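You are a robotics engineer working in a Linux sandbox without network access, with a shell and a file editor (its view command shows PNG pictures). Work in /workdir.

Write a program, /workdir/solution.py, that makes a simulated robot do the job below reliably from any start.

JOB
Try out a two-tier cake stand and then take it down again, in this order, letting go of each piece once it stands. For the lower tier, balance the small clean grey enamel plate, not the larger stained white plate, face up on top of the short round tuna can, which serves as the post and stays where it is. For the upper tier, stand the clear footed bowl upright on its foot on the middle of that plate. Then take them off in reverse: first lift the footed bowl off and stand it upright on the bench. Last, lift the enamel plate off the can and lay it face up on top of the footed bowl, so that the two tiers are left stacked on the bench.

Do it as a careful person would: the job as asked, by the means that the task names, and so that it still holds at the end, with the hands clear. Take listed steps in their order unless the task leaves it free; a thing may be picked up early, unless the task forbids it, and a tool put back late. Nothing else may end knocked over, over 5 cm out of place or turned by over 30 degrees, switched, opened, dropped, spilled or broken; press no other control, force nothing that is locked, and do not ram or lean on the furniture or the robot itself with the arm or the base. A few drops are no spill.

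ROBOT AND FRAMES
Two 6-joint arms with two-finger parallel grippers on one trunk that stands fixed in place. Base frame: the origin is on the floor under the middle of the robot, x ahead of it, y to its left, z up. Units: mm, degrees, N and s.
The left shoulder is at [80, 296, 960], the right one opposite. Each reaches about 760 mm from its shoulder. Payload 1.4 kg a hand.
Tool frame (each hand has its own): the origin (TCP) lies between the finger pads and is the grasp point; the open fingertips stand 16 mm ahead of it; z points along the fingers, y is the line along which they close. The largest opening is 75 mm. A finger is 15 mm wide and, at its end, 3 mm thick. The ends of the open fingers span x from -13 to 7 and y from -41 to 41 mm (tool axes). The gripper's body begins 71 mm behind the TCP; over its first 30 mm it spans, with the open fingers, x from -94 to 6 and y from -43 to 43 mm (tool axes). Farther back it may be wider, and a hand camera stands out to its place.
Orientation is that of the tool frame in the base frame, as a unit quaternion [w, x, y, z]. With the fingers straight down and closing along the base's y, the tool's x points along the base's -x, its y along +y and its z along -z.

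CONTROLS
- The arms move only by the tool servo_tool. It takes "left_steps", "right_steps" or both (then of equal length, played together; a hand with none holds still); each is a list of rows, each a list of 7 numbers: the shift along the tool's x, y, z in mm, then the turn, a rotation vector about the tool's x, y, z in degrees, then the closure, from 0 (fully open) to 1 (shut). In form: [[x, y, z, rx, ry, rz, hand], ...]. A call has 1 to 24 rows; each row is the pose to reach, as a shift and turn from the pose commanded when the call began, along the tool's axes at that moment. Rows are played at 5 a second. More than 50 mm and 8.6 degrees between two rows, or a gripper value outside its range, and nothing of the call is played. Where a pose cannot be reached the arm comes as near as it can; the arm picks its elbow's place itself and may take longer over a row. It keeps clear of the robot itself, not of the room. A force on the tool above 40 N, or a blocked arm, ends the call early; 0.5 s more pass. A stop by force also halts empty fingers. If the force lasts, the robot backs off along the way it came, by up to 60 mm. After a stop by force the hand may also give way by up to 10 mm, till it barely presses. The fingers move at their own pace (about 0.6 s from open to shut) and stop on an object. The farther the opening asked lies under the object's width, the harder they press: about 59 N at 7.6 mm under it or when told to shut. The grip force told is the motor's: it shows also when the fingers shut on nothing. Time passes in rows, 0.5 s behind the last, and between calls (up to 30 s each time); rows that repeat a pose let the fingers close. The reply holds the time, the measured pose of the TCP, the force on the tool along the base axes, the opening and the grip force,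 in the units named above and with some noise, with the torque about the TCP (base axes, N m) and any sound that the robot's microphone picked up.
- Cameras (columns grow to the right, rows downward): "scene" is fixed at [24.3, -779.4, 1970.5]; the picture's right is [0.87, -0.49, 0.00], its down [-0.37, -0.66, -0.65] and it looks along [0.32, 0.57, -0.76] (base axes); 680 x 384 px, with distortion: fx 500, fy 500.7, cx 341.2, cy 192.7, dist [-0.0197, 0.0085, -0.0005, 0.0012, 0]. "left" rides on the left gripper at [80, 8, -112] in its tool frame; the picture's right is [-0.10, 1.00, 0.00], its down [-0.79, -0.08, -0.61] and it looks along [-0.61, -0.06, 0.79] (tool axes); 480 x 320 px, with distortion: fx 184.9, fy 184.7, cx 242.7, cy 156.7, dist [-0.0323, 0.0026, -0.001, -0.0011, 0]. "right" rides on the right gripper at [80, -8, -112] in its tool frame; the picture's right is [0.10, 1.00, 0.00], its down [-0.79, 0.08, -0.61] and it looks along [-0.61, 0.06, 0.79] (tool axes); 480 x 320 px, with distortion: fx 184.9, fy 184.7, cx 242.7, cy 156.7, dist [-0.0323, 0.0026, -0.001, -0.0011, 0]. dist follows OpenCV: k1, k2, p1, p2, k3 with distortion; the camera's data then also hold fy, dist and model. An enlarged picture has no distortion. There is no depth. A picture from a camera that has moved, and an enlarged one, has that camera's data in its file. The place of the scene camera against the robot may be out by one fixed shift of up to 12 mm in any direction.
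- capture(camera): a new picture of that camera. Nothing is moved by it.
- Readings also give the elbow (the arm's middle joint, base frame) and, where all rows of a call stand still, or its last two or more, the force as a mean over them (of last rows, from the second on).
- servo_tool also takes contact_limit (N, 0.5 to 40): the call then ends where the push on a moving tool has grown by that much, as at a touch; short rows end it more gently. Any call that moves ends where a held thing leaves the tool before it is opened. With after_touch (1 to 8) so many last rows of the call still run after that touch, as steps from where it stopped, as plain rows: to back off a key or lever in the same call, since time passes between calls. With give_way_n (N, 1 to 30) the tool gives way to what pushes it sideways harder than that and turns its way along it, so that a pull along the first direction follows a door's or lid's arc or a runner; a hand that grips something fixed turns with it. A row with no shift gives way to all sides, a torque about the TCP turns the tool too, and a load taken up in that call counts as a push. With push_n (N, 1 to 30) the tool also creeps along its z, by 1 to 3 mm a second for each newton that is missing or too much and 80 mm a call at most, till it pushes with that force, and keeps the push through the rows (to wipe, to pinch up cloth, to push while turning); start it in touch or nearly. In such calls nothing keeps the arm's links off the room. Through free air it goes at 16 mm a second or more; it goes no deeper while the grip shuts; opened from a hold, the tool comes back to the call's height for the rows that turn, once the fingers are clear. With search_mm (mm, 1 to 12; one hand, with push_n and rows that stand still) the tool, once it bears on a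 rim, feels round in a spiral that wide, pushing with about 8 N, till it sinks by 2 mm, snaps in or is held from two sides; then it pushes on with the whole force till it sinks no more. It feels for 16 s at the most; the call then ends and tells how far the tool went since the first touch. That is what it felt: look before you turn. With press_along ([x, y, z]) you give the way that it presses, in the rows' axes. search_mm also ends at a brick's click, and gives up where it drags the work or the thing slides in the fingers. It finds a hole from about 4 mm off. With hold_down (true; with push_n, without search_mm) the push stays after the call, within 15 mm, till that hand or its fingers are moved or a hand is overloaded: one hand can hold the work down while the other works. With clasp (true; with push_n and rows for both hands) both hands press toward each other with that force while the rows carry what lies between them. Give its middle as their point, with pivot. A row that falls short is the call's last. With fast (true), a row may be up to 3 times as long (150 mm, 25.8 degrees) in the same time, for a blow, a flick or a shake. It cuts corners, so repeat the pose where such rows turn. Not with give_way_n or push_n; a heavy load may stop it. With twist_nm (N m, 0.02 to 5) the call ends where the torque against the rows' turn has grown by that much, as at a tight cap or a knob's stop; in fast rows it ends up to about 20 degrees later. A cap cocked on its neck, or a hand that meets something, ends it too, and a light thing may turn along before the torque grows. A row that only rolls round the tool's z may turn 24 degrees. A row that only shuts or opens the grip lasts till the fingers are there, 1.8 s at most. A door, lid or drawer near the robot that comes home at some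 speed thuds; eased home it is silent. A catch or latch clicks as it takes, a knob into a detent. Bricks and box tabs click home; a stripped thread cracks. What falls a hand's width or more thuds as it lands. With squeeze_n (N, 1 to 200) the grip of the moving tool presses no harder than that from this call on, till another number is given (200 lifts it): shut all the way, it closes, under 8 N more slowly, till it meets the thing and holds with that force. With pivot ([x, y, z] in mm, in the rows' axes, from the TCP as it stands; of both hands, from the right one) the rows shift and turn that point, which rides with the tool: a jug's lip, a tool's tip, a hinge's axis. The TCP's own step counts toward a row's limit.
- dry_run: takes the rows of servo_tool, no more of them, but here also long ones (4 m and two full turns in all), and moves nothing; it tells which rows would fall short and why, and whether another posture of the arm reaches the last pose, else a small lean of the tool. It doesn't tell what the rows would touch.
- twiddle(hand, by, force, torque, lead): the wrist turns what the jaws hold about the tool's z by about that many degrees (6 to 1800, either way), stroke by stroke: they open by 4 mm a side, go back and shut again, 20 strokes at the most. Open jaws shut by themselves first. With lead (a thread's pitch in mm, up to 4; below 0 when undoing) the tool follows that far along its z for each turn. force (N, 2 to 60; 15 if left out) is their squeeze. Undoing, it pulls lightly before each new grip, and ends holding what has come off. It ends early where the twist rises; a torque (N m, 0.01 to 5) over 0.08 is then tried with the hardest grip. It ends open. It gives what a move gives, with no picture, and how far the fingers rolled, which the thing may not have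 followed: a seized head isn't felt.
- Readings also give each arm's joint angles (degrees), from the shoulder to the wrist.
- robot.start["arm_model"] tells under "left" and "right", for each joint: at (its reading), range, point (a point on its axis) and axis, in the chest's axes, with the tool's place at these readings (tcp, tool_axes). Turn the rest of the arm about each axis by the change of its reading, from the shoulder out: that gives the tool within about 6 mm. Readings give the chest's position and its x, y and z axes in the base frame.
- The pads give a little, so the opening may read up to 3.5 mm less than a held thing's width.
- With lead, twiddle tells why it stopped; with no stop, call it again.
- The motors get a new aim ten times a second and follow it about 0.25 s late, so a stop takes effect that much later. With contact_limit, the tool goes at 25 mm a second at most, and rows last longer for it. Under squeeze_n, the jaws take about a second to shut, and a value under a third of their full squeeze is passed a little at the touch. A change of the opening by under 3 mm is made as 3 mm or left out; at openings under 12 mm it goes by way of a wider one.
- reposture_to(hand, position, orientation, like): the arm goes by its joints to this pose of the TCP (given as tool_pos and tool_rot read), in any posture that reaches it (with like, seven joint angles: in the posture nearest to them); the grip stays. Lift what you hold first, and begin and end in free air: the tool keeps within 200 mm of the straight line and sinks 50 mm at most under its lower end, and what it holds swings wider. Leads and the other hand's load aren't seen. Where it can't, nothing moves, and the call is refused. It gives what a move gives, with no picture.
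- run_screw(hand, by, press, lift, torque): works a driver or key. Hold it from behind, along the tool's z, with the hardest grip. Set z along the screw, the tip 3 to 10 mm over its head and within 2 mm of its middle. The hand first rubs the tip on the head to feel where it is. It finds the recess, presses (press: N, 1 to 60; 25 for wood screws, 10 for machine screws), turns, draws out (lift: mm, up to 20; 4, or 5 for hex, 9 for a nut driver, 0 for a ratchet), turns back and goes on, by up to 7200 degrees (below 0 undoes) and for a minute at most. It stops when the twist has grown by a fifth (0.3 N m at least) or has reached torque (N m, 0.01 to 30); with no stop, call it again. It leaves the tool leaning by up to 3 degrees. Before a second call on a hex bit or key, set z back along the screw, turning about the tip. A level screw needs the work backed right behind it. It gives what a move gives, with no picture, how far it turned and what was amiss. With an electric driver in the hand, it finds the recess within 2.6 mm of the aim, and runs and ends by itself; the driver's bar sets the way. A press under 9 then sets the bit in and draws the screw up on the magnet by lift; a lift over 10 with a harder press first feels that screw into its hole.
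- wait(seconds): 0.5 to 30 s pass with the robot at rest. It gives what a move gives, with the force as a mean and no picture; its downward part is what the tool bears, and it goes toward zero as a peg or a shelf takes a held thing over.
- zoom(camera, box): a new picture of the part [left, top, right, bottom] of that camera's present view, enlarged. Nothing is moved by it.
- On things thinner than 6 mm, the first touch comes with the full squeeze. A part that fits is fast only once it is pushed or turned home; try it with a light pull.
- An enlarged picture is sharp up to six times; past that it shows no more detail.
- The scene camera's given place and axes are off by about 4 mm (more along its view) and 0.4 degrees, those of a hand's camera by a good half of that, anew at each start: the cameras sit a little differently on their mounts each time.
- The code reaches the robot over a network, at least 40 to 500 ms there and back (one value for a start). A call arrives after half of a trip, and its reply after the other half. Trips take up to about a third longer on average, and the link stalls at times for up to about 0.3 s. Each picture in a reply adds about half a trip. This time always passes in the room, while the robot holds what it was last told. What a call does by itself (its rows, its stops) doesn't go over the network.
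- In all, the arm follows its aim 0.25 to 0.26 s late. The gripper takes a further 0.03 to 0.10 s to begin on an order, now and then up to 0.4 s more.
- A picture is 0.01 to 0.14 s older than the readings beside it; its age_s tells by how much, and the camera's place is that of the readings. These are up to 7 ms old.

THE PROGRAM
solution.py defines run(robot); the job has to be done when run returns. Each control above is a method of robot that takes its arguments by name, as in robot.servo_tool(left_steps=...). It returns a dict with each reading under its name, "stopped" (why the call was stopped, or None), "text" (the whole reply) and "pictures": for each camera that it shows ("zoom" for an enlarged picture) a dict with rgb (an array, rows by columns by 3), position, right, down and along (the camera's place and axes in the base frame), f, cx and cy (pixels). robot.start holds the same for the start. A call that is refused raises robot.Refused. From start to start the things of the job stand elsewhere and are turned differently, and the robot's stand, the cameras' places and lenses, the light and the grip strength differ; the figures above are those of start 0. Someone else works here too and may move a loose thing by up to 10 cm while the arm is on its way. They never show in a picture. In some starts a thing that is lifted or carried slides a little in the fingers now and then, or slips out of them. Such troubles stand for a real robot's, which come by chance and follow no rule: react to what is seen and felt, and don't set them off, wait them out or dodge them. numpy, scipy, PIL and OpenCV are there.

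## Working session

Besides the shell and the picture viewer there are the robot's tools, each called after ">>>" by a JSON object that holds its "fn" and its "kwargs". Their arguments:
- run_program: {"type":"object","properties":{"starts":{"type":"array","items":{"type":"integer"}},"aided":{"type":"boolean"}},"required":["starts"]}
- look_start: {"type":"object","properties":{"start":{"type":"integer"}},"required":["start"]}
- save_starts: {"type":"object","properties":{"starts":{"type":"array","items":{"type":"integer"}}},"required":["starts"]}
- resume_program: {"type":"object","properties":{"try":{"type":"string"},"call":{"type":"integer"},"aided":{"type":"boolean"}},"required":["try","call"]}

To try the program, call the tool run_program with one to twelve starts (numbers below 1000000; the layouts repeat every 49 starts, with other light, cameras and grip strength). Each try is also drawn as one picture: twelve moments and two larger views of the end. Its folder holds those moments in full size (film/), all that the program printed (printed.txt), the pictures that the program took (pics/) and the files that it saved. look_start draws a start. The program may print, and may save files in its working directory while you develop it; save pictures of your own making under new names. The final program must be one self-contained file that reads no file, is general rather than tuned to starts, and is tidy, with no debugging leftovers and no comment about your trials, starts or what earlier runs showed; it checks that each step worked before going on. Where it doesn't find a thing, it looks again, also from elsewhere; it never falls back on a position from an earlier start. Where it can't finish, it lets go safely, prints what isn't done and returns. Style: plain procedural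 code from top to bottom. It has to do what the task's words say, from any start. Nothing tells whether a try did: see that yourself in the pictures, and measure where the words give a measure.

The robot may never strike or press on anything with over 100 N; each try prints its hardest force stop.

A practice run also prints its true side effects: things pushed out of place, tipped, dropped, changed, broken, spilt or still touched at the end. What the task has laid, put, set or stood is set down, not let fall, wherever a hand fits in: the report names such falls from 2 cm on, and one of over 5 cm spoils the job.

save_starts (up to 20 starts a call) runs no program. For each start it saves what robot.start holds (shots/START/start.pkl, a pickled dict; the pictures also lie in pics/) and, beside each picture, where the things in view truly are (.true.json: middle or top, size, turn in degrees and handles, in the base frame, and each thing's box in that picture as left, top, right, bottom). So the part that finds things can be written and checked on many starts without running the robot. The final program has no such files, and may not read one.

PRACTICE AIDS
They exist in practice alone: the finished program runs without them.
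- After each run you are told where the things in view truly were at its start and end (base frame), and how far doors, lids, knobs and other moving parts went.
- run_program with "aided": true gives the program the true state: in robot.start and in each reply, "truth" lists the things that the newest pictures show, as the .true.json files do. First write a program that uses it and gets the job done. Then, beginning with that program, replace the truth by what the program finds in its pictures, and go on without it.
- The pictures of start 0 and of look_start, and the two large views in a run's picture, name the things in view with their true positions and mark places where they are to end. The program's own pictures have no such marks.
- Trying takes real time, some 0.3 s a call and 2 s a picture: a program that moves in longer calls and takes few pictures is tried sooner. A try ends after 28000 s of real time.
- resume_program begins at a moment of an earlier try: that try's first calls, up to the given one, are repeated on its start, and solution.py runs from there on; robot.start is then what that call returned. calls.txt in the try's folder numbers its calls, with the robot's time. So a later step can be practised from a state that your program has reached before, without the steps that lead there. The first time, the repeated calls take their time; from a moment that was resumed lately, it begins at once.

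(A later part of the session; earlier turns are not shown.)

>>> {"fn": "run_program", "kwargs": {"starts": [39,40,41,42,43,44,45,48,2,46], "aided": true}}

```text
start 39: the program ran to its end; ended at 488 s after 279 calls; force stops 0; side effects: none; picture: runs/042_start39/film.png
truly, at the start (base frame, mm): enamel plate middle [479.0, 211.0, 913.0], turned 91.0 degrees; can of tuna middle [446.0, -69.0, 919.0], turned -63.0 degrees; footed trifle bowl middle [459.0, -292.0, 978.0], turned 117.0 degrees; tiled bench top [760.0, 20.0, 900.0], turned -90.0 degrees; towel drawer middle [586.0, 345.0, 746.0], slid to 0.0 (shut 0.0, open 380.0); mug middle [700.0, 320.0, 947.0], turned -120.0 degrees
truly, at the end (base frame, mm): enamel plate middle [458.0, -280.0, 1037.0], turned 78.0 degrees; can of tuna middle [446.0, -69.0, 919.0], turned -63.0 degrees; footed trifle bowl middle [459.0, -280.0, 978.0], turned 110.0 degrees; tiled bench top [760.0, 20.0, 900.0], turned -90.0 degrees
truly, parts that move: towel drawer slides from 0 (shut) to 380 (open) mm: 0 at the start, 0 to 0 on the way, 0 at the end; toaster browning dial turns from 0 (shut) to 250 (open) degrees: 100 at the start, 100 to 100 on the way, 100 at the end; cutlery drawer slides from 0 (shut) to 380 (open) mm: 0.1 at the start, 0.1 to 0.1 on the way, 0.1 at the end
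calls 279 time 487.5 cpu 114

start 40: the program ran to its end; ended at 487 s after 272 calls; force stops 0; side effects: none; picture: runs/042_start40/film.png
truly, at the start (base frame, mm): enamel plate middle [465.0, 167.0, 913.0], turned -116.0 degrees; can of tuna middle [545.0, -84.0, 919.0], turned 146.0 degrees; footed trifle bowl middle [435.0, -262.0, 978.0], turned 87.0 degrees; tiled bench top [760.0, 20.0, 900.0], turned -90.0 degrees; towel drawer middle [586.0, 345.0, 746.0], slid to 0.0 (shut 0.0, open 380.0); cutlery drawer middle [586.0, -305.0, 746.0], slid to 0.1 (shut 0.0, open 380.0); mug middle [700.0, 320.0, 947.0], turned -120.0 degrees; mug middle [710.0, -280.0, 947.0], turned 110.0 degrees
truly, at the end (base frame, mm): enamel plate middle [476.0, -269.0, 1036.0], turned -99.0 degrees; can of tuna middle [545.0, -84.0, 919.0], turned 146.0 degrees; footed trifle bowl middle [477.0, -267.0, 978.0], turned 67.0 degrees; tiled bench top [760.0, 20.0, 900.0], turned -90.0 degrees
truly, parts that move: towel drawer slides from 0 (shut) to 380 (open) mm: 0 at the start, 0 to 0 on the way, 0 at the end; cutlery drawer slides from 0 (shut) to 380 (open) mm: 0.1 at the start, 0.1 to 0.1 on the way, 0.1 at the end; kitchen scale tare button slides from 0 (shut) to 2 (open) mm: -0 at the start, -0 to -0 on the way, -0 at the end
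calls 272 time 486.8 cpu 113

start 41: the program ran to its end; ended at 455 s after 278 calls; force stops 0; side effects: none; picture: runs/042_start41/film.png
truly, at the start (base frame, mm): enamel plate middle [533.0, 288.0, 913.0], turned -176.0 degrees; can of tuna middle [470.0, -46.0, 919.0], turned -27.0 degrees; footed trifle bowl middle [471.0, -239.0, 978.0], turned -97.0 degrees; tiled bench top [760.0, 20.0, 900.0], turned -90.0 degrees; towel drawer middle [586.0, 345.0, 746.0], slid to 0.0 (shut 0.0, open 380.0); cutlery drawer middle [586.0, -305.0, 746.0], slid to 0.1 (shut 0.0, open 380.0); mug middle [700.0, 320.0, 947.0], turned -120.0 degrees; mug middle [710.0, -280.0, 947.0], turned 110.0 degrees
truly, at the end (base frame, mm): enamel plate middle [481.0, -266.0, 1037.0], turned 149.0 degrees; can of tuna middle [470.0, -46.0, 919.0], turned -27.0 degrees; footed trifle bowl middle [482.0, -264.0, 978.0], turned -114.0 degrees; tiled bench top [760.0, 20.0, 900.0], turned -90.0 degrees
truly, parts that move: towel drawer slides from 0 (shut) to 380 (open) mm: 0 at the start, 0 to 0 on the way, 0 at the end; cutlery drawer slides from 0 (shut) to 380 (open) mm: 0.1 at the start, 0.1 to 0.1 on the way, 0.1 at the end; toaster browning dial turns from 0 (shut) to 250 (open) degrees: 100 at the start, 100 to 100 on the way, 100 at the end
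calls 278 time 454.5 cpu 111

start 42: the program ran to its end; ended at 490 s after 286 calls; force stops 0; side effects: none; picture: runs/042_start42/film.png
truly, at the start (base frame, mm): enamel plate middle [486.0, 283.0, 913.0], turned -128.0 degrees; can of tuna middle [483.0, 70.0, 919.0], turned 75.0 degrees; footed trifle bowl middle [517.0, -116.0, 978.0], turned -8.0 degrees; tiled bench top [760.0, 70.0, 900.0], turned -90.0 degrees; cutlery drawer middle [586.0, -255.0, 746.0], slid to 0.1 (shut 0.0, open 380.0); towel drawer middle [586.0, 395.0, 746.0], slid to 0.0 (shut 0.0, open 380.0); mug middle [700.0, 370.0, 947.0], turned -120.0 degrees; mug middle [710.0, -230.0, 947.0], turned 110.0 degrees; cereal bowl middle [720.0, 150.0, 934.0], turned -90.0 degrees
truly, at the end (base frame, mm): enamel plate middle [497.0, 292.0, 1036.0], turned -110.0 degrees; can of tuna middle [483.0, 70.0, 919.0], turned 75.0 degrees; footed trifle bowl middle [499.0, 291.0, 978.0], turned -3.0 degrees; tiled bench top [760.0, 70.0, 900.0], turned -90.0 degrees
truly, parts that move: cutlery drawer slides from 0 (shut) to 380 (open) mm: 0.1 at the start, 0.1 to 0.1 on the way, 0.1 at the end; towel drawer slides from 0 (shut) to 380 (open) mm: 0 at the start, 0 to 0 on the way, 0 at the end; toaster browning dial turns from 0 (shut) to 250 (open) degrees: 100 at the start, 100 to 100 on the way, 100 at the end; kitchen scale tare button slides from 0 (shut) to 2 (open) mm: -0 at the start, -0 to -0 on the way, -0 at the end; kettle lid turns from 0 (shut) to 82 (open) degrees: -0 at the start, -0 to -0 on the way, -0 at the end; toaster cancel button slides from 0 (shut) to 2 (open) mm: -0 at the start, -0 to -0 on the way, -0 at the end; toaster lever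 slides from 0 (shut) to 76 (open) mm: -0 at the start, -0 to -0 on the way, -0 at the end
calls 286 time 489.6 cpu 114

start 43: the program ran to its end; ended at 484 s after 284 calls; force stops 0; side effects: none; picture: runs/042_start43/film.png
truly, at the start (base frame, mm): enamel plate middle [517.0, 196.0, 913.0], turned -70.0 degrees; can of tuna middle [465.0, 5.0, 919.0], turned 114.0 degrees; footed trifle bowl middle [480.0, -321.0, 978.0], turned 164.0 degrees; tiled bench top [760.0, 20.0, 900.0], turned -90.0 degrees; towel drawer middle [586.0, 345.0, 746.0], slid to 0.0 (shut 0.0, open 380.0); mug middle [700.0, 320.0, 947.0], turned -120.0 degrees
truly, at the end (base frame, mm): enamel plate middle [493.0, -202.0, 1037.0], turned -96.0 degrees; can of tuna middle [465.0, 5.0, 919.0], turned 114.0 degrees; footed trifle bowl middle [495.0, -203.0, 978.0], turned 170.0 degrees; tiled bench top [760.0, 20.0, 900.0], turned -90.0 degrees
truly, parts that move: towel drawer slides from 0 (shut) to 380 (open) mm: 0 at the start, 0 to 0 on the way, 0 at the end; toaster browning dial turns from 0 (shut) to 250 (open) degrees: 100 at the start, 100 to 100 on the way, 100 at the end; cutlery drawer slides from 0 (shut) to 380 (open) mm: 0.1 at the start, 0.1 to 0.1 on the way, 0.1 at the end; kitchen scale tare button slides from 0 (shut) to 2 (open) mm: -0 at the start, -0 to -0 on the way, -0 at the end
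calls 284 time 484.1 cpu 112

start 44: the program ran to its end; ended at 488 s after 284 calls; force stops 0; side effects: none; picture: runs/042_start44/film.png
truly, at the start (base frame, mm): enamel plate middle [423.0, 188.0, 913.0], turned 158.0 degrees; can of tuna middle [481.0, 0.0, 919.0], turned -98.0 degrees; footed trifle bowl middle [446.0, -200.0, 978.0], turned 47.0 degrees; tiled bench top [710.0, 70.0, 900.0], turned -90.0 degrees; mug middle [650.0, 370.0, 947.0], turned -120.0 degrees; towel drawer middle [536.0, 395.0, 746.0], slid to 0.0 (shut 0.0, open 380.0); cereal bowl middle [670.0, 150.0, 934.0], turned -90.0 degrees
truly, at the end (base frame, mm): enamel plate middle [458.0, -200.0, 1037.0], turned 155.0 degrees; can of tuna middle [481.0, 0.0, 919.0], turned -98.0 degrees; footed trifle bowl middle [459.0, -200.0, 978.0], turned 22.0 degrees
truly, parts that move: towel drawer slides from 0 (shut) to 380 (open) mm: 0 at the start, 0 to 0 on the way, 0 at the end; cutlery drawer slides from 0 (shut) to 380 (open) mm: 0.1 at the start, 0.1 to 0.1 on the way, 0.1 at the end; kitchen scale tare button slides from 0 (shut) to 2 (open) mm: -0 at the start, -0 to -0 on the way, -0 at the end
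calls 284 time 488.3 cpu 116

start 45: the program ran to its end; ended at 568 s after 284 calls; force stops 0; side effects: none; picture: runs/042_start45/film.png
truly, at the start (base frame, mm): enamel plate middle [468.0, 190.0, 913.0], turned 6.0 degrees; can of tuna middle [493.0, -14.0, 919.0], turned -7.0 degrees; footed trifle bowl middle [503.0, -220.0, 978.0], turned 75.0 degrees; tiled bench top [760.0, 20.0, 900.0], turned -90.0 degrees; towel drawer middle [586.0, 345.0, 746.0], slid to 0.0 (shut 0.0, open 380.0); cutlery drawer middle [586.0, -305.0, 746.0], slid to 0.1 (shut 0.0, open 380.0); mug middle [700.0, 320.0, 947.0], turned -120.0 degrees; mug middle [710.0, -280.0, 947.0], turned 110.0 degrees
truly, at the end (base frame, mm): enamel plate middle [493.0, -242.0, 1036.0], turned -7.0 degrees; can of tuna middle [493.0, -14.0, 919.0], turned -7.0 degrees; footed trifle bowl middle [494.0, -241.0, 978.0], turned 69.0 degrees; tiled bench top [760.0, 20.0, 900.0], turned -90.0 degrees
truly, parts that move: towel drawer slides from 0 (shut) to 380 (open) mm: 0 at the start, 0 to 0 on the way, 0 at the end; cutlery drawer slides from 0 (shut) to 380 (open) mm: 0.1 at the start, 0.1 to 0.1 on the way, 0.1 at the end; kitchen scale tare button slides from 0 (shut) to 2 (open) mm: -0 at the start, -0 to -0 on the way, -0 at the end; kettle lid turns from 0 (shut) to 82 (open) degrees: -0 at the start, -0 to -0 on the way, -0 at the end
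calls 284 time 567.7 cpu 114

start 48: the program ran to its end; ended at 482 s after 288 calls; force stops 0; side effects: none; picture: runs/042_start48/film.png
truly, at the start (base frame, mm): enamel plate middle [478.0, 139.0, 913.0], turned -179.0 degrees; can of tuna middle [546.0, -66.0, 919.0], turned 44.0 degrees; footed trifle bowl middle [480.0, -266.0, 978.0], turned 20.0 degrees; tiled bench top [760.0, 20.0, 900.0], turned -90.0 degrees; towel drawer middle [586.0, 345.0, 746.0], slid to 0.0 (shut 0.0, open 380.0); cutlery drawer middle [586.0, -305.0, 746.0], slid to 0.1 (shut 0.0, open 380.0); mug middle [700.0, 320.0, 947.0], turned -120.0 degrees; mug middle [710.0, -280.0, 947.0], turned 110.0 degrees
truly, at the end (base frame, mm): enamel plate middle [504.0, -266.0, 1036.0], turned -174.0 degrees; can of tuna middle [546.0, -66.0, 919.0], turned 44.0 degrees; footed trifle bowl middle [507.0, -266.0, 978.0], turned 1.0 degrees; tiled bench top [760.0, 20.0, 900.0], turned -90.0 degrees
truly, parts that move: towel drawer slides from 0 (shut) to 380 (open) mm: 0 at the start, 0 to 0 on the way, 0 at the end; cutlery drawer slides from 0 (shut) to 380 (open) mm: 0.1 at the start, 0.1 to 0.1 on the way, 0.1 at the end; kitchen scale tare button slides from 0 (shut) to 2 (open) mm: -0 at the start, -0 to -0 on the way, -0 at the end
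calls 288 time 482.2 cpu 113

start 2: the program ran to its end; ended at 1425 s after 651 calls; force stops 0; side effects: trifle bowl on the floor; trifle bowl was dropped, not set down; picture: runs/042_start2/film.png
truly, at the start (base frame, mm): enamel plate middle [538.0, 322.0, 913.0], turned -6.0 degrees; can of tuna middle [496.0, 156.0, 919.0], turned -173.0 degrees; footed trifle bowl middle [557.0, -203.0, 978.0], turned -61.0 degrees; tiled bench top [810.0, 170.0, 900.0], turned -90.0 degrees; cutlery drawer middle [636.0, -155.0, 746.0], slid to 0.1 (shut 0.0, open 380.0); towel drawer middle [636.0, 495.0, 746.0], slid to 0.0 (shut 0.0, open 380.0)
truly, at the end (base frame, mm): enamel plate middle [512.0, 161.0, 951.0], turned -32.0 degrees; can of tuna middle [496.0, 156.0, 919.0], turned -173.0 degrees; footed trifle bowl middle [30.0, -342.0, 78.0], turned -62.0 degrees; tiled bench top [810.0, 170.0, 900.0], turned -90.0 degrees
truly, parts that move: cutlery drawer slides from 0 (shut) to 380 (open) mm: 0.1 at the start, 0.1 to 0.1 on the way, 0.1 at the end; towel drawer slides from 0 (shut) to 380 (open) mm: 0 at the start, 0 to 0 on the way, 0 at the end
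[104] TROUBLE in bowl_on_plate : the bowl has to change hands on its way to the plate
   [176] STOPPED stopped in row 9 (left hand): the held thing left the tool; the commanded pose is now the measured one
[176] TROUBLE in bowl_on_bench/carry : the left hand was stopped: stopped in row 9 (left hand): the held thing left the tool; the commanded pose is now the measured one
[249] TROUBLE in survey/locate : the bowl is nowhere to be seen
[317] TROUBLE in survey/locate : the bowl is nowhere to be seen
[384] TROUBLE in survey/locate : the bowl is nowhere to be seen
[451] TROUBLE in survey/locate : the bowl is nowhere to be seen
[517] TROUBLE in survey/locate : the bowl is nowhere to be seen
[582] TROUBLE in survey/locate : the bowl is nowhere to be seen
[649] TROUBLE in survey/locate : the bowl is nowhere to be seen
Not done: the bowl on the bench
Not done: the plate on the bowl
calls 651 time 1424.7 cpu 814

start 46: the program ran to its end; ended at 531 s after 335 calls; force stops 0; side effects: none; picture: runs/042_start46/film.png
truly, at the start (base frame, mm): enamel plate middle [511.0, 247.0, 913.0], turned 14.0 degrees; can of tuna middle [572.0, 74.0, 919.0], turned 147.0 degrees; footed trifle bowl middle [524.0, -251.0, 978.0], turned -74.0 degrees; tiled bench top [760.0, 20.0, 900.0], turned -90.0 degrees; towel drawer middle [586.0, 345.0, 746.0], slid to 0.0 (shut 0.0, open 380.0); cutlery drawer middle [586.0, -305.0, 746.0], slid to 0.1 (shut 0.0, open 380.0); mug middle [700.0, 320.0, 947.0], turned -120.0 degrees; mug middle [710.0, -280.0, 947.0], turned 110.0 degrees
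truly, at the end (base frame, mm): enamel plate middle [500.0, 267.0, 1037.0], turned 14.0 degrees; can of tuna middle [572.0, 74.0, 919.0], turned 147.0 degrees; footed trifle bowl middle [502.0, 268.0, 978.0], turned -87.0 degrees; tiled bench top [760.0, 20.0, 900.0], turned -90.0 degrees
truly, parts that move: towel drawer slides from 0 (shut) to 380 (open) mm: 0 at the start, 0 to 0 on the way, 0 at the end; cutlery drawer slides from 0 (shut) to 380 (open) mm: 0.1 at the start, 0.1 to 0.1 on the way, 0.1 at the end; kitchen scale tare button slides from 0 (shut) to 2 (open) mm: -0 at the start, -0 to -0 on the way, -0 at the end; kettle lid turns from 0 (shut) to 82 (open) degrees: -0 at the start, -0 to -0 on the way, -0 at the end; toaster browning dial turns from 0 (shut) to 250 (open) degrees: 100 at the start, 100 to 100 on the way, 100 at the end; toaster lever slides from 0 (shut) to 76 (open) mm: -0 at the start, -0 to -0 on the way, -0 at the end
calls 335 time 531.4 cpu 139
```

```bash
cd /workdir; ls; wc -l src/*.py; ls runs 2>/dev/null | tail -20
```

```text
build.sh
dev
pics
runs
shots
solution.py
src
start0
view
    61 src/a_head.py
  1177 src/all.py
   120 src/b_kin.py
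   157 src/c_move.py
   280 src/d_see.py
   144 src/e_plan.py
   415 src/f_job.py
    66 src/kin.py
  2420 total
040_start6
041_start28
041_start29
041_start30
041_start31
041_start33
041_start34
041_start36
041_start37
041_start38
042_start2
042_start39
042_start40
042_start41
042_start42
042_start43
042_start44
042_start45
042_start46
042_start48
```

```bash
cd /workdir; cat dev/tr.sh; dev/tr.sh 042_start2 130 182 | cut -c1-260
```

```text
#!/bin/sh
# compact trace: dev/tr.sh RUN from to
awk -v a=$2 -v b=$3 '{n=$1;gsub(/[][]/,"",n)} n+0>=a&&n+0<=b||/DEPTH/&&p{print;p=1} n+0>b{p=0}' /workdir/runs/$1/trace.txt | sed -e 's/  */ /g;s/\[ /[/g;s/\. /  /g;s/\.\]/]/g;s/  */ /g;s/ tilt / t/g;s/lower_till_it_rests/lower/;s/| plate 0/p/;s/| bowl 0/b/;s/ plate 0\./ p./;s/ bowl 0\./ b./;s/ can 0\./ c./' | grep -v "^Looking" | cut -c1-130
[131] carry w 9.5 bearing -20
[132] plan_watch right bearing 90 slope 29 dist 430
[137] sight right plate [482 150.2 938 ] lean 2.9 h 940| 0.61 | plate c[496 156 951] t0 z938.0
[138] watch [2 -5.5 66.4] t1.1 b.62 p.58 | TRUE [2 -3 68] t1 err [0 -3 -1]
[141] watch [0.3 2 41.8] t0.3 b.60 p.65 | TRUE [-1 2 43] t1 err [1 -0 -1]
[144] watch [1.4 3.6 21 ] t0.7 b.61 p.66 | TRUE [-0 3 23] t1 err [2 1 -1]
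[147] watch [1.9 0.8 23.8] t0.5 b.60 p.68 | TRUE [1 -0 26] t2 err [1 1 -2]
[150] watch [0.9 0.9 13.9] t0.3 b.60 p.62 | TRUE [0 -0 16] t2 err [1 1 -2]
[154] watch [1.6 0.9 13.4] t1.6 b.67 p.62 | TRUE [0 -1 15] t3 err [2 2 -1]
[160] locate plate [504.4 160.6 938 ] h937 0.67 p.67 | plate c[496 156 951] t0 z938.0
[161] watch [2.6 -2.9 14.8] t3.5 b.57 p.65 | TRUE [2 -3 15] t3 err [1 0 0]
[161] plan_move bowl left side -1 slope 22 bearing -20.0 merit 1.14
[165] sight left bowl [502.5 155.1 952 ] lean 4.8 h 953| 0.56 | bowl c[495 157 1031] t3 z946.0
[168] look_again 0.69 lean 4.3 h 953
[173] take w 8.5
 [176] STOPPED stopped in row 9 (left hand): the held thing left the tool; the commanded pose is now the measured one
[176] TROUBLE in bowl_on_bench/carry : the left hand was stopped: stopped in row 9 (left hand): the held thing left the tool; the 
```

```bash
cd /workdir; cat src/a_head.py src/c_move.py
```

```text
"""Build a two-tier cake stand from a can, a plate and a footed bowl, then restack it the other way up.

Every thing is a body of revolution. Its pose (middle of its base, axis) is found by fitting its
outline to the edges in a hand camera's picture. A hand grasps by its own camera, and sets down
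while the other hand's camera watches both the held thing and its support. Units: mm, degrees.
"""
from contextlib import suppress
from itertools import product
from types import SimpleNamespace

import cv2
import numpy as np
from numpy.lib.stride_tricks import sliding_window_view
from scipy.spatial.transform import Rotation

UP = np.array([0.0, 0.0, 1.0])
BENCH, BENCH_FRONT, BENCH_BACK = 900.0, 320.0, 720.0
SIDE = {"left": 1, "right": -1}
OTHER = {"left": "right", "right": "left"}

WRIST = np.array([-44.0, 0.0, -166.3])
TOOL_AT_REST = np.array([[0.0, 0.0, 1.0], [0.0, 1.0, 0.0], [-1.0, 0.0, 0.0]])
UPPER_ARM, FOREARM, FOREARM_BEND, WRIST_LINK = 264.0, 252.2, np.radians(13.76), 74.0
JOINT_LOW = np.radians([-140, -86, -80, -87, -80, -116])
JOINT_HIGH = np.radians([140, 116, 83, 87, 80, 116])
# Balls that cover the hand: x, y, z in the tool frame, and radius.
HAND_BALLS = np.array([[-3, 0, 0, 18], [-15, 0, -28, 27], [-35, 0, -58, 40], [-44, 0, -98, 55],
                       [-44, 0, -135, 48], [-44, 0, -166, 48], [35, 0, -118, 16], [80, 0, -116, 24]], float)
BALL_RADII = np.r_[HAND_BALLS[:, 3], 45, 38, 38, 38, 45]

# rings: radius, height, roundness (below 0: the inner edge), arc seen (degrees from the viewer), points a side.
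# flanks: straight parts of the wall, as radius and height at both ends.
SHAPES = {
    "plate": SimpleNamespace(
        radius=83, height=26, sure=0.5, slopes=[22], opening=24, flanks=[],
        rings=[(80.5, 24.4, 1.3, 0, 180, 36), (47.5, 7.3, 0, 110, 180, 5)]),
    "can": SimpleNamespace(
        radius=42.5, height=38, sure=0.5, flanks=[(42.3, 3, 42.3, 35)],
        rings=[(41.7, 37.2, 0.9, 70, 180, 18), (41.9, 37.9, -0.9, 0, 70, 9), (41.7, 32.8, 0, 0, 75, 9),
               (42.3, 6.5, 0, 0, 75, 9), (41.6, 1, 1, 0, 75, 7), (38.9, 35.4, 0, 110, 180, 7)]),
    "bowl": SimpleNamespace(
        radius=89, height=157, sure=0.37, slopes=[50, 40, 30, 22], opening=45, flanks=[(77.9, 77.2, 87.2, 153.5)],
        rings=[(87.3, 157, 0, 0, 180, 20), (64.3, 79.3, 13, 0, 70, 16), (23.6, 61.6, 0, 0, 180, 12),
               (38.4, -2.1, 15.4, 70, 165, 14), (53, 3.3, 1, 0, 85, 16)]),
}
# Height of a thing's base over the base of its support.
SEAT = {("plate", "can"): 38.0, ("bowl", "plate"): 14.0, ("plate", "bowl"): 122.0}
EDGE_DIRECTIONS, PIXELS_PER_MM = 12, 1.7
NEARLY_SHUT, HOVER = 0.92, 40.0
DIP, PLATE_TOP, FLAT = 18.0, 25.0, 360 / 14
BEARINGS = np.arange(-110, 111, 5.0)
# Where the left camera looks over the bench from (the right one opposite): place, bearing and slope of the fingers.
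VIEWPOINTS = [([150, 230, 1190], -5, 53), ([220, 360, 1210], -20, 56), ([220, 150, 1210], 10, 56)]

state = SimpleNamespace()


class Trouble(Exception):
    """A step did not work out and has to be begun again."""


# ---------------------------------------------------------------- moving

def take_readings(reply):
    state.reading.update({key: value for key, value in reply.items() if key.startswith(tuple(SIDE))})
    return reply


def measured(hand):
    w, x, y, z = state.reading[hand + "_tool_rot"]
    return np.array(state.reading[hand + "_tool_pos"], float), Rotation.from_quat([x, y, z, w]).as_matrix()


def opening(hand):
    return state.reading[hand + "_width"]


def balls_of(hand, pose=None):
    return arm_at(hand, joints_for(hand, *(pose or measured(hand))))[2]


def within_reach(hand, poses):
    """The nearest poses that the joints allow; the tool leans a little where the wrist is at its limit."""
    points, rots = map(np.array, zip(*poses))
    near, leaning = points, rots
    for _ in range(4):
        near, leaning, _ = arm_at(hand, nearest_joints(hand, points, leaning))
    if np.linalg.norm(near - points, axis=1).max() > 50 or np.abs(turn_between(rots, leaning)).max() > np.radians(12):
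        raise Trouble(f"the {hand} hand cannot reach that far")
    return list(zip(near, leaning))


def send(hand, poses):
    """Command the poses, one a row, and keep track of the commanded pose."""
    poses = within_reach(hand, poses + poses[-1:])
    for first in range(0, len(poses), 24):
        p0, rot0 = state.command[hand]
        part = poses[first:first + 24]
        rows = [[*map(float, rot0.T @ (p - p0)), *map(float, np.degrees(rot0.T @ turn_between(rot0, rot))),
                 state.closure[hand]] for p, rot in part]
        try:
            reply = take_readings(state.robot.servo_tool(**{hand + "_steps": rows}))
        except state.robot.Refused as refusal:
            raise Trouble(f"a move of the {hand} hand was refused: {refusal}") from None
        state.command[hand] = part[-1]
        if reply["stopped"] or np.linalg.norm(part[-1][0] - measured(hand)[0]) > 45:
            state.command[hand] = measured(hand)
            raise Trouble(f"the {hand} hand was stopped: {reply['stopped'] or 'it fell short'}")


def set_opening(hand, width):
    state.closure[hand] = float(1 - width / 75)
    send(hand, [state.command[hand]] * 2)


def eased(length, step):
    """Shares of a way, one a row, that begin and end slowly."""
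    rows = int(1.5 * length / step) + 1
    share = np.arange(1, rows + 1) / rows
    return share * share * (3 - 2 * share)


def glide(hand, p, rot, step=25):
    """Move the commanded pose in a straight line."""
    p0, rot0 = state.command[hand]
    swing = turn_between(rot0, rot)
    length = max(np.linalg.norm(p - p0), 250 * np.linalg.norm(swing))
    send(hand, [(p0 + share * (p - p0), turn(share * swing) @ rot0) for share in eased(length, step)])


def shift(hand, by, step=25):
    p, rot = state.command[hand]
    glide(hand, p + by, rot, step)


def reach(hand, p, rot, step=20, tries=3):
    """Move in a straight line until the measured pose is there, making up for sag and friction."""
    for _ in range(tries):
        (p_now, rot_now), (p_told, rot_told) = measured(hand), state.command[hand]
        glide(hand, p + np.clip(p_told - p_now, -14, [14, 14, 30]), rot_told @ rot_now.T @ rot, step)
        if np.linalg.norm(measured(hand)[0] - p) < 1.5:
            break


def travel(hand, p, rot):
    """Take an empty hand to a pose by the first route that is clear, or else by the clearest."""
    def joints(pose, lift=0):
        return nearest_joints(hand, pose[0] + lift * UP, pose[1])

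    start, end, rest = state.command[hand], (p, rot), rest_pose(hand)
    if np.linalg.norm(start[0] - p) < 3:
        return
    state.closure[hand] = NEARLY_SHUT
    vias = [[]]
    for lift in (70, 150):
        vias += [[joints(start, lift)], [joints(end, lift)], [joints(start, lift), joints(end, lift)]]
    vias += [[joints(rest)], [joints(start, 90), joints(rest), joints(end, 90)]]
    routes = []
    for via in vias:
        corners = [joints_for(hand, *start), *via, joints(end)]
        route = []
        for a, b in zip(corners, corners[1:]):
            points, rots, _ = arm_at(hand, np.linspace(a, b, 21))
            fastest = max(np.linalg.norm(np.diff(points, axis=0), axis=1).max(),
                          320 * np.linalg.norm(turn_between(rots[:-1], rots[1:]), axis=1).max())
            route += [a + share * (b - a) for share in eased(20 * fastest, 44)]
        points, rots, balls = arm_at(hand, np.array(route))
        gaps = clearance(balls, standing(), [balls_of(OTHER[hand])])
        routes.append((gaps.min(), list(zip(points, rots))))
        if gaps.min() >= min(45, gaps[0], gaps[-1]) - 4:
            break
    gap, route = max(routes, key=lambda r: r[0])
    if gap < min(0, gaps[0] - 10):
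        raise Trouble(f"there is no clear way for the {hand} hand")
    send(hand, route)


def lower_till_it_rests(hand, most):
    """Lower the hand in small steps until it stays behind its command, then take the pressure off."""
    heights = [measured(hand)[0][2]]
    for _ in range(int(most / 4) + 3):
        shift(hand, -4 * UP)
        heights.append(measured(hand)[0][2])
        lag = heights[-1] - state.command[hand][0][2]
        if len(heights) > 3 and heights[-4] - heights[-1] < 4.5 and lag > 6:
            shift(hand, (lag - 2) * UP)
            return
    raise Trouble(f"the {hand} hand met no support")


def camera_mount(hand):
    """The camera's place and its right, down and along axes, in the tool frame."""
    s = SIDE[hand]
    return np.array([80.0, 8 * s, -112]), unit([[-0.10 * s, 1, 0], [-0.79, -0.08 * s, -0.61], [-0.61, -0.06 * s, 0.79]])


def camera_pose(hand, place, bearing, slope):
    """The tool pose that puts the camera at a place, with the fingers pointing along bearing and slope."""
    rot = tool_axes(sloped(bearing, slope), heading(bearing + 90))
    return np.array(place, float) - rot @ camera_mount(hand)[0], rot


def rest_pose(hand):
    return camera_pose(hand, [110, 380 * SIDE[hand], 1190], 25 * SIDE[hand], 45)


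def park(hand):
    travel(hand, *rest_pose(hand))


def leave_start(hand):
    """Draw a hand back and up that starts out low in front of the bench."""
    low = BENCH + 95 - measured(hand)[0][2]
    if low > 0:
        shift(hand, np.array([-65, 0, 0.25 * low]), 40)
        shift(hand, 0.75 * low * UP, 40)
```

```bash
cd /workdir; cat src/f_job.py
```

```text
# ---------------------------------------------------------------- the parts of a move

def free_hands():
    return [hand for hand in SIDE if not state.held or state.held.hand != hand]


def locate(thing):
    """Look for a thing near its last place, else all over the bench, from one viewpoint after another."""
    regions = [(np.array([495, 0, BENCH]), (190, 700))]
    side = -1 if thing == "bowl" else 1
    if thing in state.place:
        regions.insert(0, (state.place[thing],))
        side = state.place[thing][1]
    hands = sorted(free_hands(), key=lambda hand: -side * SIDE[hand])
    for region, (place, bearing, slope), hand in product(regions, VIEWPOINTS, hands):
        with suppress(Trouble):
            travel(hand, *camera_pose(hand, np.multiply(place, [1, SIDE[hand], 1]), bearing * SIDE[hand], slope))
            seen = search(hand, thing, *region)
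            if seen:
                return seen
    raise Trouble(f"the {thing} is nowhere to be seen")


def sight(hand, thing):
    """Find a thing anew from where the hand is; it must not be far from its known place."""
    place = state.place[thing]
    seen = search(hand, thing, place)
    if not seen or flat_distance(state.place[thing], place) > 70:
        raise Trouble(f"the {thing} is not where it was")
    return seen


def poses_at(plan, seen):
    """The base of a seen thing and the grip poses at it, as the hand must read them, given how it truly leans."""
    level, here = tilt_onto(seen.up, UP), measured(plan.hand)[0]
    base, slant = here + level @ (seen.base - here), tilt_onto(UP, state.axis[plan.thing])
    poses = grip_poses(plan.thing, np.zeros(3), plan.grip, plan.bearing)
    return base, [(base + slant @ p, level.T @ slant @ rot) for p, rot in poses]


def look_again(plan, seen, stand_off):
    """Go to one of the grip poses and see the thing from there."""
    base, poses = poses_at(plan, seen)
    reach(plan.hand, *poses[stand_off], tries=2)
    here = measured(plan.hand)[0]
    seen = look(plan.hand, plan.thing, here + tilt_onto(UP, seen.up) @ (base - here), seen.axis, 6, seen.height)
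    if not seen:
        raise Trouble(f"the {plan.thing} is not where it was")
    return seen


def take(plan):
    """Pinch a thing by its rim, unless it is held already; fingers that jam half shut are in too deep."""
    hand, thing = plan.hand, plan.thing
    park(OTHER[hand])
    if state.held:
        return
    travel(hand, *grip_poses(thing, plan.start, plan.grip, plan.bearing)[3])
    set_opening(hand, SHAPES[thing].opening)
    seen = sight(hand, thing)
    if np.linalg.norm(poses_at(plan, seen)[1][3][0] - measured(hand)[0]) > 25:
        seen = look_again(plan, seen, 3)
    base, ((pinch, rot), clear, *_) = poses_at(plan, look_again(plan, seen, 2))
    reach(hand, *clear, tries=2)
    for p in (pinch, pinch + 5 * UP, pinch + 10 * UP):
        reach(hand, p, rot, step=12, tries=2)
        if np.linalg.norm(measured(hand)[0] - p) > 8:
            glide(hand, *clear, 12)
            raise Trouble(f"the {hand} hand does not get to the rim of the {thing}")
        set_opening(hand, 0)
        if opening(hand) < 14:
            break
        set_opening(hand, SHAPES[thing].opening)
    plan.lever, plan.axis = np.array([base - p, state.axis[thing]]) @ measured(hand)[1]
    state.held = plan
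    check_grip(plan)
    state.axis[thing] = UP


def holds(hand):
    return 1 < opening(hand) < 14


def check_grip(plan):
    if not holds(plan.hand):
        raise Trouble(f"the {plan.thing} is not between the fingers")


def held_base(plan):
    """Where the base of the held thing should be by the hand's reading."""
    p, rot = measured(plan.hand)
    return p + rot @ plan.lever


def held_axis(plan):
    return measured(plan.hand)[1] @ plan.axis


def hover(plan, height):
    """Raise or lower the held thing until its base is at a height, however the arm sags."""
    for _ in range(3):
        if abs(height - held_base(plan)[2]) > 6:
            shift(plan.hand, (height - held_base(plan)[2]) * UP, 15)
    state.place[plan.thing] = held_base(plan)
    check_grip(plan)


def carry(plan, goal):
    """Lift the held thing over what stands in the way, with room for it to slide, and take it over a goal."""
    hand, thing = plan.hand, plan.thing
    height = carry_height(thing, np.r_[held_base(plan)[:2], plan.start[2]], goal)
    merits = bearing_merits(hand, thing, goal, plan.grip, height, plan.dip) - 0.001 * np.abs(BEARINGS - plan.bearing)
    if merits.max() < -0.5:
        raise Trouble(f"the {hand} hand cannot take the {thing} that far")
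    hover(plan, height + 20)
    if angle_between(held_axis(plan), UP) > 3:
        correct(plan, np.zeros(3), tilt_onto(held_axis(plan), UP))
        hover(plan, height + 20)
    p, rot = state.command[hand]
    lever, swing = rot @ plan.lever, np.radians(BEARINGS[np.argmax(merits)] - plan.bearing)
    way = (goal - p - lever) * [1, 1, 0]
    shares = eased(np.linalg.norm(way) + 150 * abs(swing), 28)
    send(hand, [(p + lever + s * way - turn(s * swing * UP) @ lever, turn(s * swing * UP) @ rot) for s in shares])
    plan.goal, plan.bearing, state.place[thing] = goal, plan.bearing + np.degrees(swing), held_base(plan)
    check_grip(plan)


def correct(plan, by, rotation):
    """Shift the held thing, and turn it about its base."""
    p, rot = measured(plan.hand)
    lever = rot @ plan.lever
    reach(plan.hand, p + by + lever - rotation @ lever, rotation @ rot, step=10, tries=2)
    check_grip(plan)


def align(plan, offset, axis, aim, aim_axis, within):
    """Bring the held thing from its offset and axis to those aimed at; tell where it has got to."""
    for _ in range(4):
        correct(plan, aim - offset, tilt_onto(axis, aim_axis))
        offset, axis = watch(plan.thing, plan.below, aim, aim_axis)
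        if max(flat_distance(offset, aim), abs(offset - aim)[2] / 2, angle_between(axis, aim_axis)) < within:
            break
    return offset, axis


def support_under(thing, base):
    """The thing on which another comes to stand at a place; None for the bench."""
    return next((other for other, place in standing(thing)
                 if (thing, other) in SEAT and place[2] < base[2] - 10 and flat_distance(place, base) < 45), None)


def let_go(plan, width):
    """Open the fingers and draw the hand back from the thing."""
    pinch, clear = [p for p, _ in grip_poses(plan.thing, np.zeros(3), plan.grip, plan.bearing)[:2]]
    (p, rot), base = measured(plan.hand), held_base(plan)
    support = support_under(plan.thing, base)
    base[2] = state.place[support][2] + SEAT[plan.thing, support] if support else BENCH
    state.held, state.place[plan.thing] = None, base
    set_opening(plan.hand, width)
    if plan.thing == "bowl":
        state.last_pinch = plan.bearing + 90 * plan.grip.side
    glide(plan.hand, p + tilt_onto(UP, sloped(plan.bearing, plan.dip - 90)) @ (clear - pinch), rot, 12)
    shift(plan.hand, 35 * UP)


def stand_on_bench(plan):
    if not plan:
        raise Trouble("no hand can reach far enough")
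    take(plan)
    carry(plan, plan.goal)
    hover(plan, BENCH + HOVER)
    lower_till_it_rests(plan.hand, 90)
    check_grip(plan)
    let_go(plan, SHAPES[plan.thing].opening)


def bring_over(thing, support, dip=0):
    """Take a thing and hold it over its support under the eye of the other hand; a low plate would hide the can."""
    goal = state.place[support] + SEAT[thing, support] * UP
    plan = state.held or plan_move(thing, state.place[thing], [goal], dip)
    if not state.held and (not plan or plan.merit < 0.2):
        merit, relay = plan_relay(thing, goal, dip)
        if not plan or merit > plan.merit + 0.5:
            stand_on_bench(relay)
            raise Trouble(f"the {thing} has to change hands on its way to the {support}")
    plan.support, plan.hover = support, state.place[support] + (SHAPES[support].height + HOVER) * UP
    take(plan)
    carry(plan, goal)
    hover(plan, plan.hover[2] + 80 * (support == "can"))
    travel(OTHER[plan.hand], *plan_watch(plan))
    plan.below = sight(OTHER[plan.hand], support)
    hover(plan, plan.hover[2])
    guess = held_base(plan) - (goal - SEAT[thing, support] * UP + state.place[support]) / 2 - 10 * UP
    return plan, *watch(thing, plan.below, guess, held_axis(plan), 20)


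# ---------------------------------------------------------------- the steps of the job

def plate_on_can():
    """The arm springs forward as the can takes the load, so the plate is aimed a little short.

    A resting plate that seems far too high or low shows that the can is nearer or farther than it looked;
    one that is a little high has its far edge on something else.
    """
    seat = SEAT["plate", "can"] * UP
    plan, offset, axis = bring_over("plate", "can")
    can = plan.below
    for short in (7, 12, 12):
        align(plan, offset, axis, seat + 18 * UP - short * heading(plan.bearing), UP, 3)
        lower_till_it_rests(plan.hand, 60)
        offset, axis = watch("plate", can, seat, UP, 10)
        gap = offset[2] - seat[2] - SHAPES["can"].radius * np.hypot(*axis[:2])
        if abs(gap) > 8:
            ray = can.base - can.eye
            slide = ray * gap / np.dot(ray, can.axis)
            can.base, offset = can.base + slide, offset - tilt_onto(can.axis, UP) @ slide
        if flat_distance(offset, seat) < 9 and not 4.5 < gap <= 8:
            release_on_seat(plan, offset, 14, 6)
            return
        shift(plan.hand, 32 * UP, 12)
        offset, axis = watch("plate", can, offset + 15 * UP)
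    raise Trouble("the plate does not come to rest on the middle of the can")


def bowl_on_plate():
    """A push on its rim would tip the bowl, so it is lowered only until the camera sees it seated.

    If it drifts aside on the last bit, it comes down anew from a little to the other side.
    """
    seat, drift = SEAT["bowl", "plate"] * UP, np.zeros(3)
    plan, offset, axis = bring_over("bowl", "plate")
    offset, axis = align(plan, offset, axis, seat + 27 * UP, UP, 5)
    for _ in range(4):
        above, axis = align(plan, offset, axis, seat + 7 * UP - drift, UP, 2.5)
        correct(plan, (seat[2] - 1 - above[2]) * UP, np.eye(3))
        offset, axis = watch("bowl", plan.below, seat, UP, 6)
        if np.linalg.norm(offset - seat) < 5:
            break
        drift = np.clip(offset - above, -6, 6) * [0.8, 0.8, 0]
    release_on_seat(plan, offset, 10, 7)


def note_on(thing, support, offset, axis):
    state.place[thing] = state.place[support] + np.r_[offset[:2], SEAT[thing, support]]
    state.axis[thing] = axis if angle_between(axis, UP) > 2.5 else UP


def release_on_seat(plan, offset, most_offset, most_tilt):
    """Let go of a thing that has come down on its support, and see that it stands in the middle and upright."""
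    thing, support = plan.thing, plan.support
    seat = SEAT[thing, support] * UP
    if offset[2] > seat[2] + 12 or flat_distance(offset, seat) > 1.5 * most_offset:
        raise Trouble(f"the {thing} has not come down on the {support}")
    let_go(plan, 45)
    offset, axis = watch(thing, plan.below, seat)
    note_on(thing, support, offset, axis)
    if flat_distance(offset, seat) > most_offset or angle_between(axis, UP) > most_tilt:
        raise Trouble(f"the {thing} does not stand well on the {support}")


def bowl_on_bench():
    stand_on_bench(plan_to_bench("bowl"))


def wedge(plan, offset, axis, bearing):
    """Turn the dipped plate to a bearing and lower it until it lodges in the mouth of the bowl."""
    swing, dipped = turn(np.radians(bearing - plan.bearing) * UP), sloped(bearing, DIP - 90)
    aim = 168 * UP - PLATE_TOP * dipped - 2 * heading(bearing)
    if bearing != plan.bearing:
        shift(plan.hand, 40 * UP, 10)
        offset, axis = watch("plate", plan.below, offset + 20 * UP, sloped(plan.bearing, DIP - 90))
        correct(plan, aim + 6 * UP - offset, swing)
        plan.bearing = bearing
        offset, axis = watch("plate", plan.below, aim + 6 * UP, dipped)
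    align(plan, offset, axis, aim, dipped, 2.5)
    lower_till_it_rests(plan.hand, 60)
    return watch("plate", plan.below, 148 * UP - PLATE_TOP * dipped, sloped(bearing, DIP - 93))


def plate_on_bowl():
    """Lay the plate into the mouth of the bowl, which is barely wider than the plate.

    The lower finger cannot follow it in, so the plate goes in far edge first, lodges, and is then pressed level.
    The mouth has flats: the near edge passes the rim best at the bearing where the plate lodges highest,
    which is found from three bearings a third of a flat apart.
    """
    plan, offset, axis = bring_over("plate", "bowl", DIP)
    first, dipped = plan.bearing, sloped(plan.bearing, DIP - 90)
    offset, axis = align(plan, offset, axis, 195 * UP - PLATE_TOP * dipped, dipped, 5)
    wave = 0
    for share in (0, 1 / 3, -1 / 3):
        offset, axis = wedge(plan, offset, axis, first + share * FLAT)
        wave += (offset + PLATE_TOP * axis)[2] * np.exp(2j * np.pi * share)
    best = first + FLAT * np.angle(wave) / (2 * np.pi)
    if abs(best - plan.bearing) > 1.5:
        offset, axis = wedge(plan, offset, axis, best)
    top = offset + PLATE_TOP * axis
    if not 132 < top[2] < 162 or flat_distance(top, np.zeros(3)) > 14:
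        raise Trouble("the plate has not lodged in the bowl")
    pinch = measured(plan.hand)
    let_go(plan, 14)
    press_level(plan, pinch, *watch("plate", plan.below, offset, axis))


def press_level(plan, pinch, offset, axis):
    """Press the high edge of the lodged plate down with shut fingers, until they rest on the bowl's rim."""
    set_opening(plan.hand, 0)
    for inward in (-4, -1, 2):
        reach(plan.hand, pinch[0] + 30 * UP + inward * heading(plan.bearing), pinch[1])
        lower_till_it_rests(plan.hand, 70)
        shift(plan.hand, 50 * UP)
        offset, axis = watch("plate", plan.below, (offset + 123 * UP) / 2, unit(axis + UP), 10)
        if angle_between(axis, UP) < 7.5:
            return
    print(f"The plate lies on the bowl, but leans by {angle_between(axis, UP):.0f} degrees.")


def stands_on(thing, support):
    seat = SEAT.get((thing, support))
    return seat is not None and abs(state.place[thing][2] - state.place[support][2] - seat) < 0.01


def survey(done):
    """Find the things that are not held, and tell how many steps stand as done.

    A thing on the plate or in the bowl may lean, so it is measured against that support.
    """
    if state.row is None:
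        for thing in SHAPES:
            locate(thing)
        state.row = min(np.median([place[0] for place in state.place.values()]), 490)
        return done
    held, below = state.held and state.held.thing, None
    for thing in sorted({"plate", "bowl"} - {held}, key=lambda name: (state.place[name][2], name)):
        if below and stands_on(thing, below.thing):
            with suppress(Trouble):
                note_on(thing, below.thing, *watch(thing, below, SEAT[thing, below.thing] * UP, UP, 12))
                continue
        below = locate(thing)
        if state.place[thing][2] == BENCH:
            state.axis[thing] = UP
    if stands_on("plate", "can"):
        state.place["can"] = np.r_[state.place["plate"][:2], BENCH]
    elif done < 2:
        locate("can")
        done = 0
    return 4 if done == 3 and stands_on("plate", "bowl") else done


def recover():
    """After trouble: lift what is still held, and get the empty hands away from the things."""
    plan = state.held
    if plan and not holds(plan.hand):
        with suppress(Trouble):
            let_go(plan, SHAPES[plan.thing].opening)
    elif plan:
        plan.troubles += 1
        for by in (30 * UP, 20 * UP - 30 * heading(plan.bearing)):
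            with suppress(Trouble):
                shift(plan.hand, by, 12)
        state.place[plan.thing] = held_base(plan)
    for hand in free_hands() if state.place else ():
        if clearance(balls_of(hand), standing()) < 10:
            with suppress(Trouble):
                shift(hand, 45 * UP - 25 * measured(hand)[1][:, 2], 12)
        park(hand)


def begin(robot):
    state.robot, state.reading, state.place, state.watched_from = robot, {}, {}, []
    state.held = state.last_pinch = state.row = None
    state.axis = dict.fromkeys(SHAPES, UP)
    take_readings(robot.start)
    state.command = {hand: measured(hand) for hand in SIDE}
    state.closure = {hand: NEARLY_SHUT for hand in SIDE}
    state.lens = {hand: {key: robot.start["pictures"][hand][key] for key in ("f", "fy", "cx", "cy", "dist")}
                  for hand in SIDE}
    for hand in SIDE:
        with suppress(Trouble):
            leave_start(hand)


def finish():
    """Set down whatever is still held and take both hands away."""
    for _ in range(3):
        with suppress(Trouble):
            recover()
            if not state.held:
                return
            stand_on_bench(plan_to_bench(state.held.thing))


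def run(robot):
    steps = [("plate", "can", plate_on_can), ("bowl", "plate", bowl_on_plate),
             ("bowl", "bench", bowl_on_bench), ("plate", "bowl", plate_on_bowl)]
    begin(robot)
    done = troubles = 0
    while done < len(steps) and troubles < 9:
        try:
            recover()
            done = survey(done)
            if done == len(steps):
                break
            thing, _, step = steps[done]
            if state.held and (state.held.thing != thing or state.held.troubles > 2) and step != bowl_on_bench:
                stand_on_bench(plan_to_bench(state.held.thing))
            else:
                step()
                done, state.watched_from = done + 1, []
        except Trouble as trouble:
            print("Looking again, because", trouble)
            troubles += 1
    finish()
    for thing, support, _ in steps[done:]:
        print(f"Not done: the {thing} on the {support}")
```

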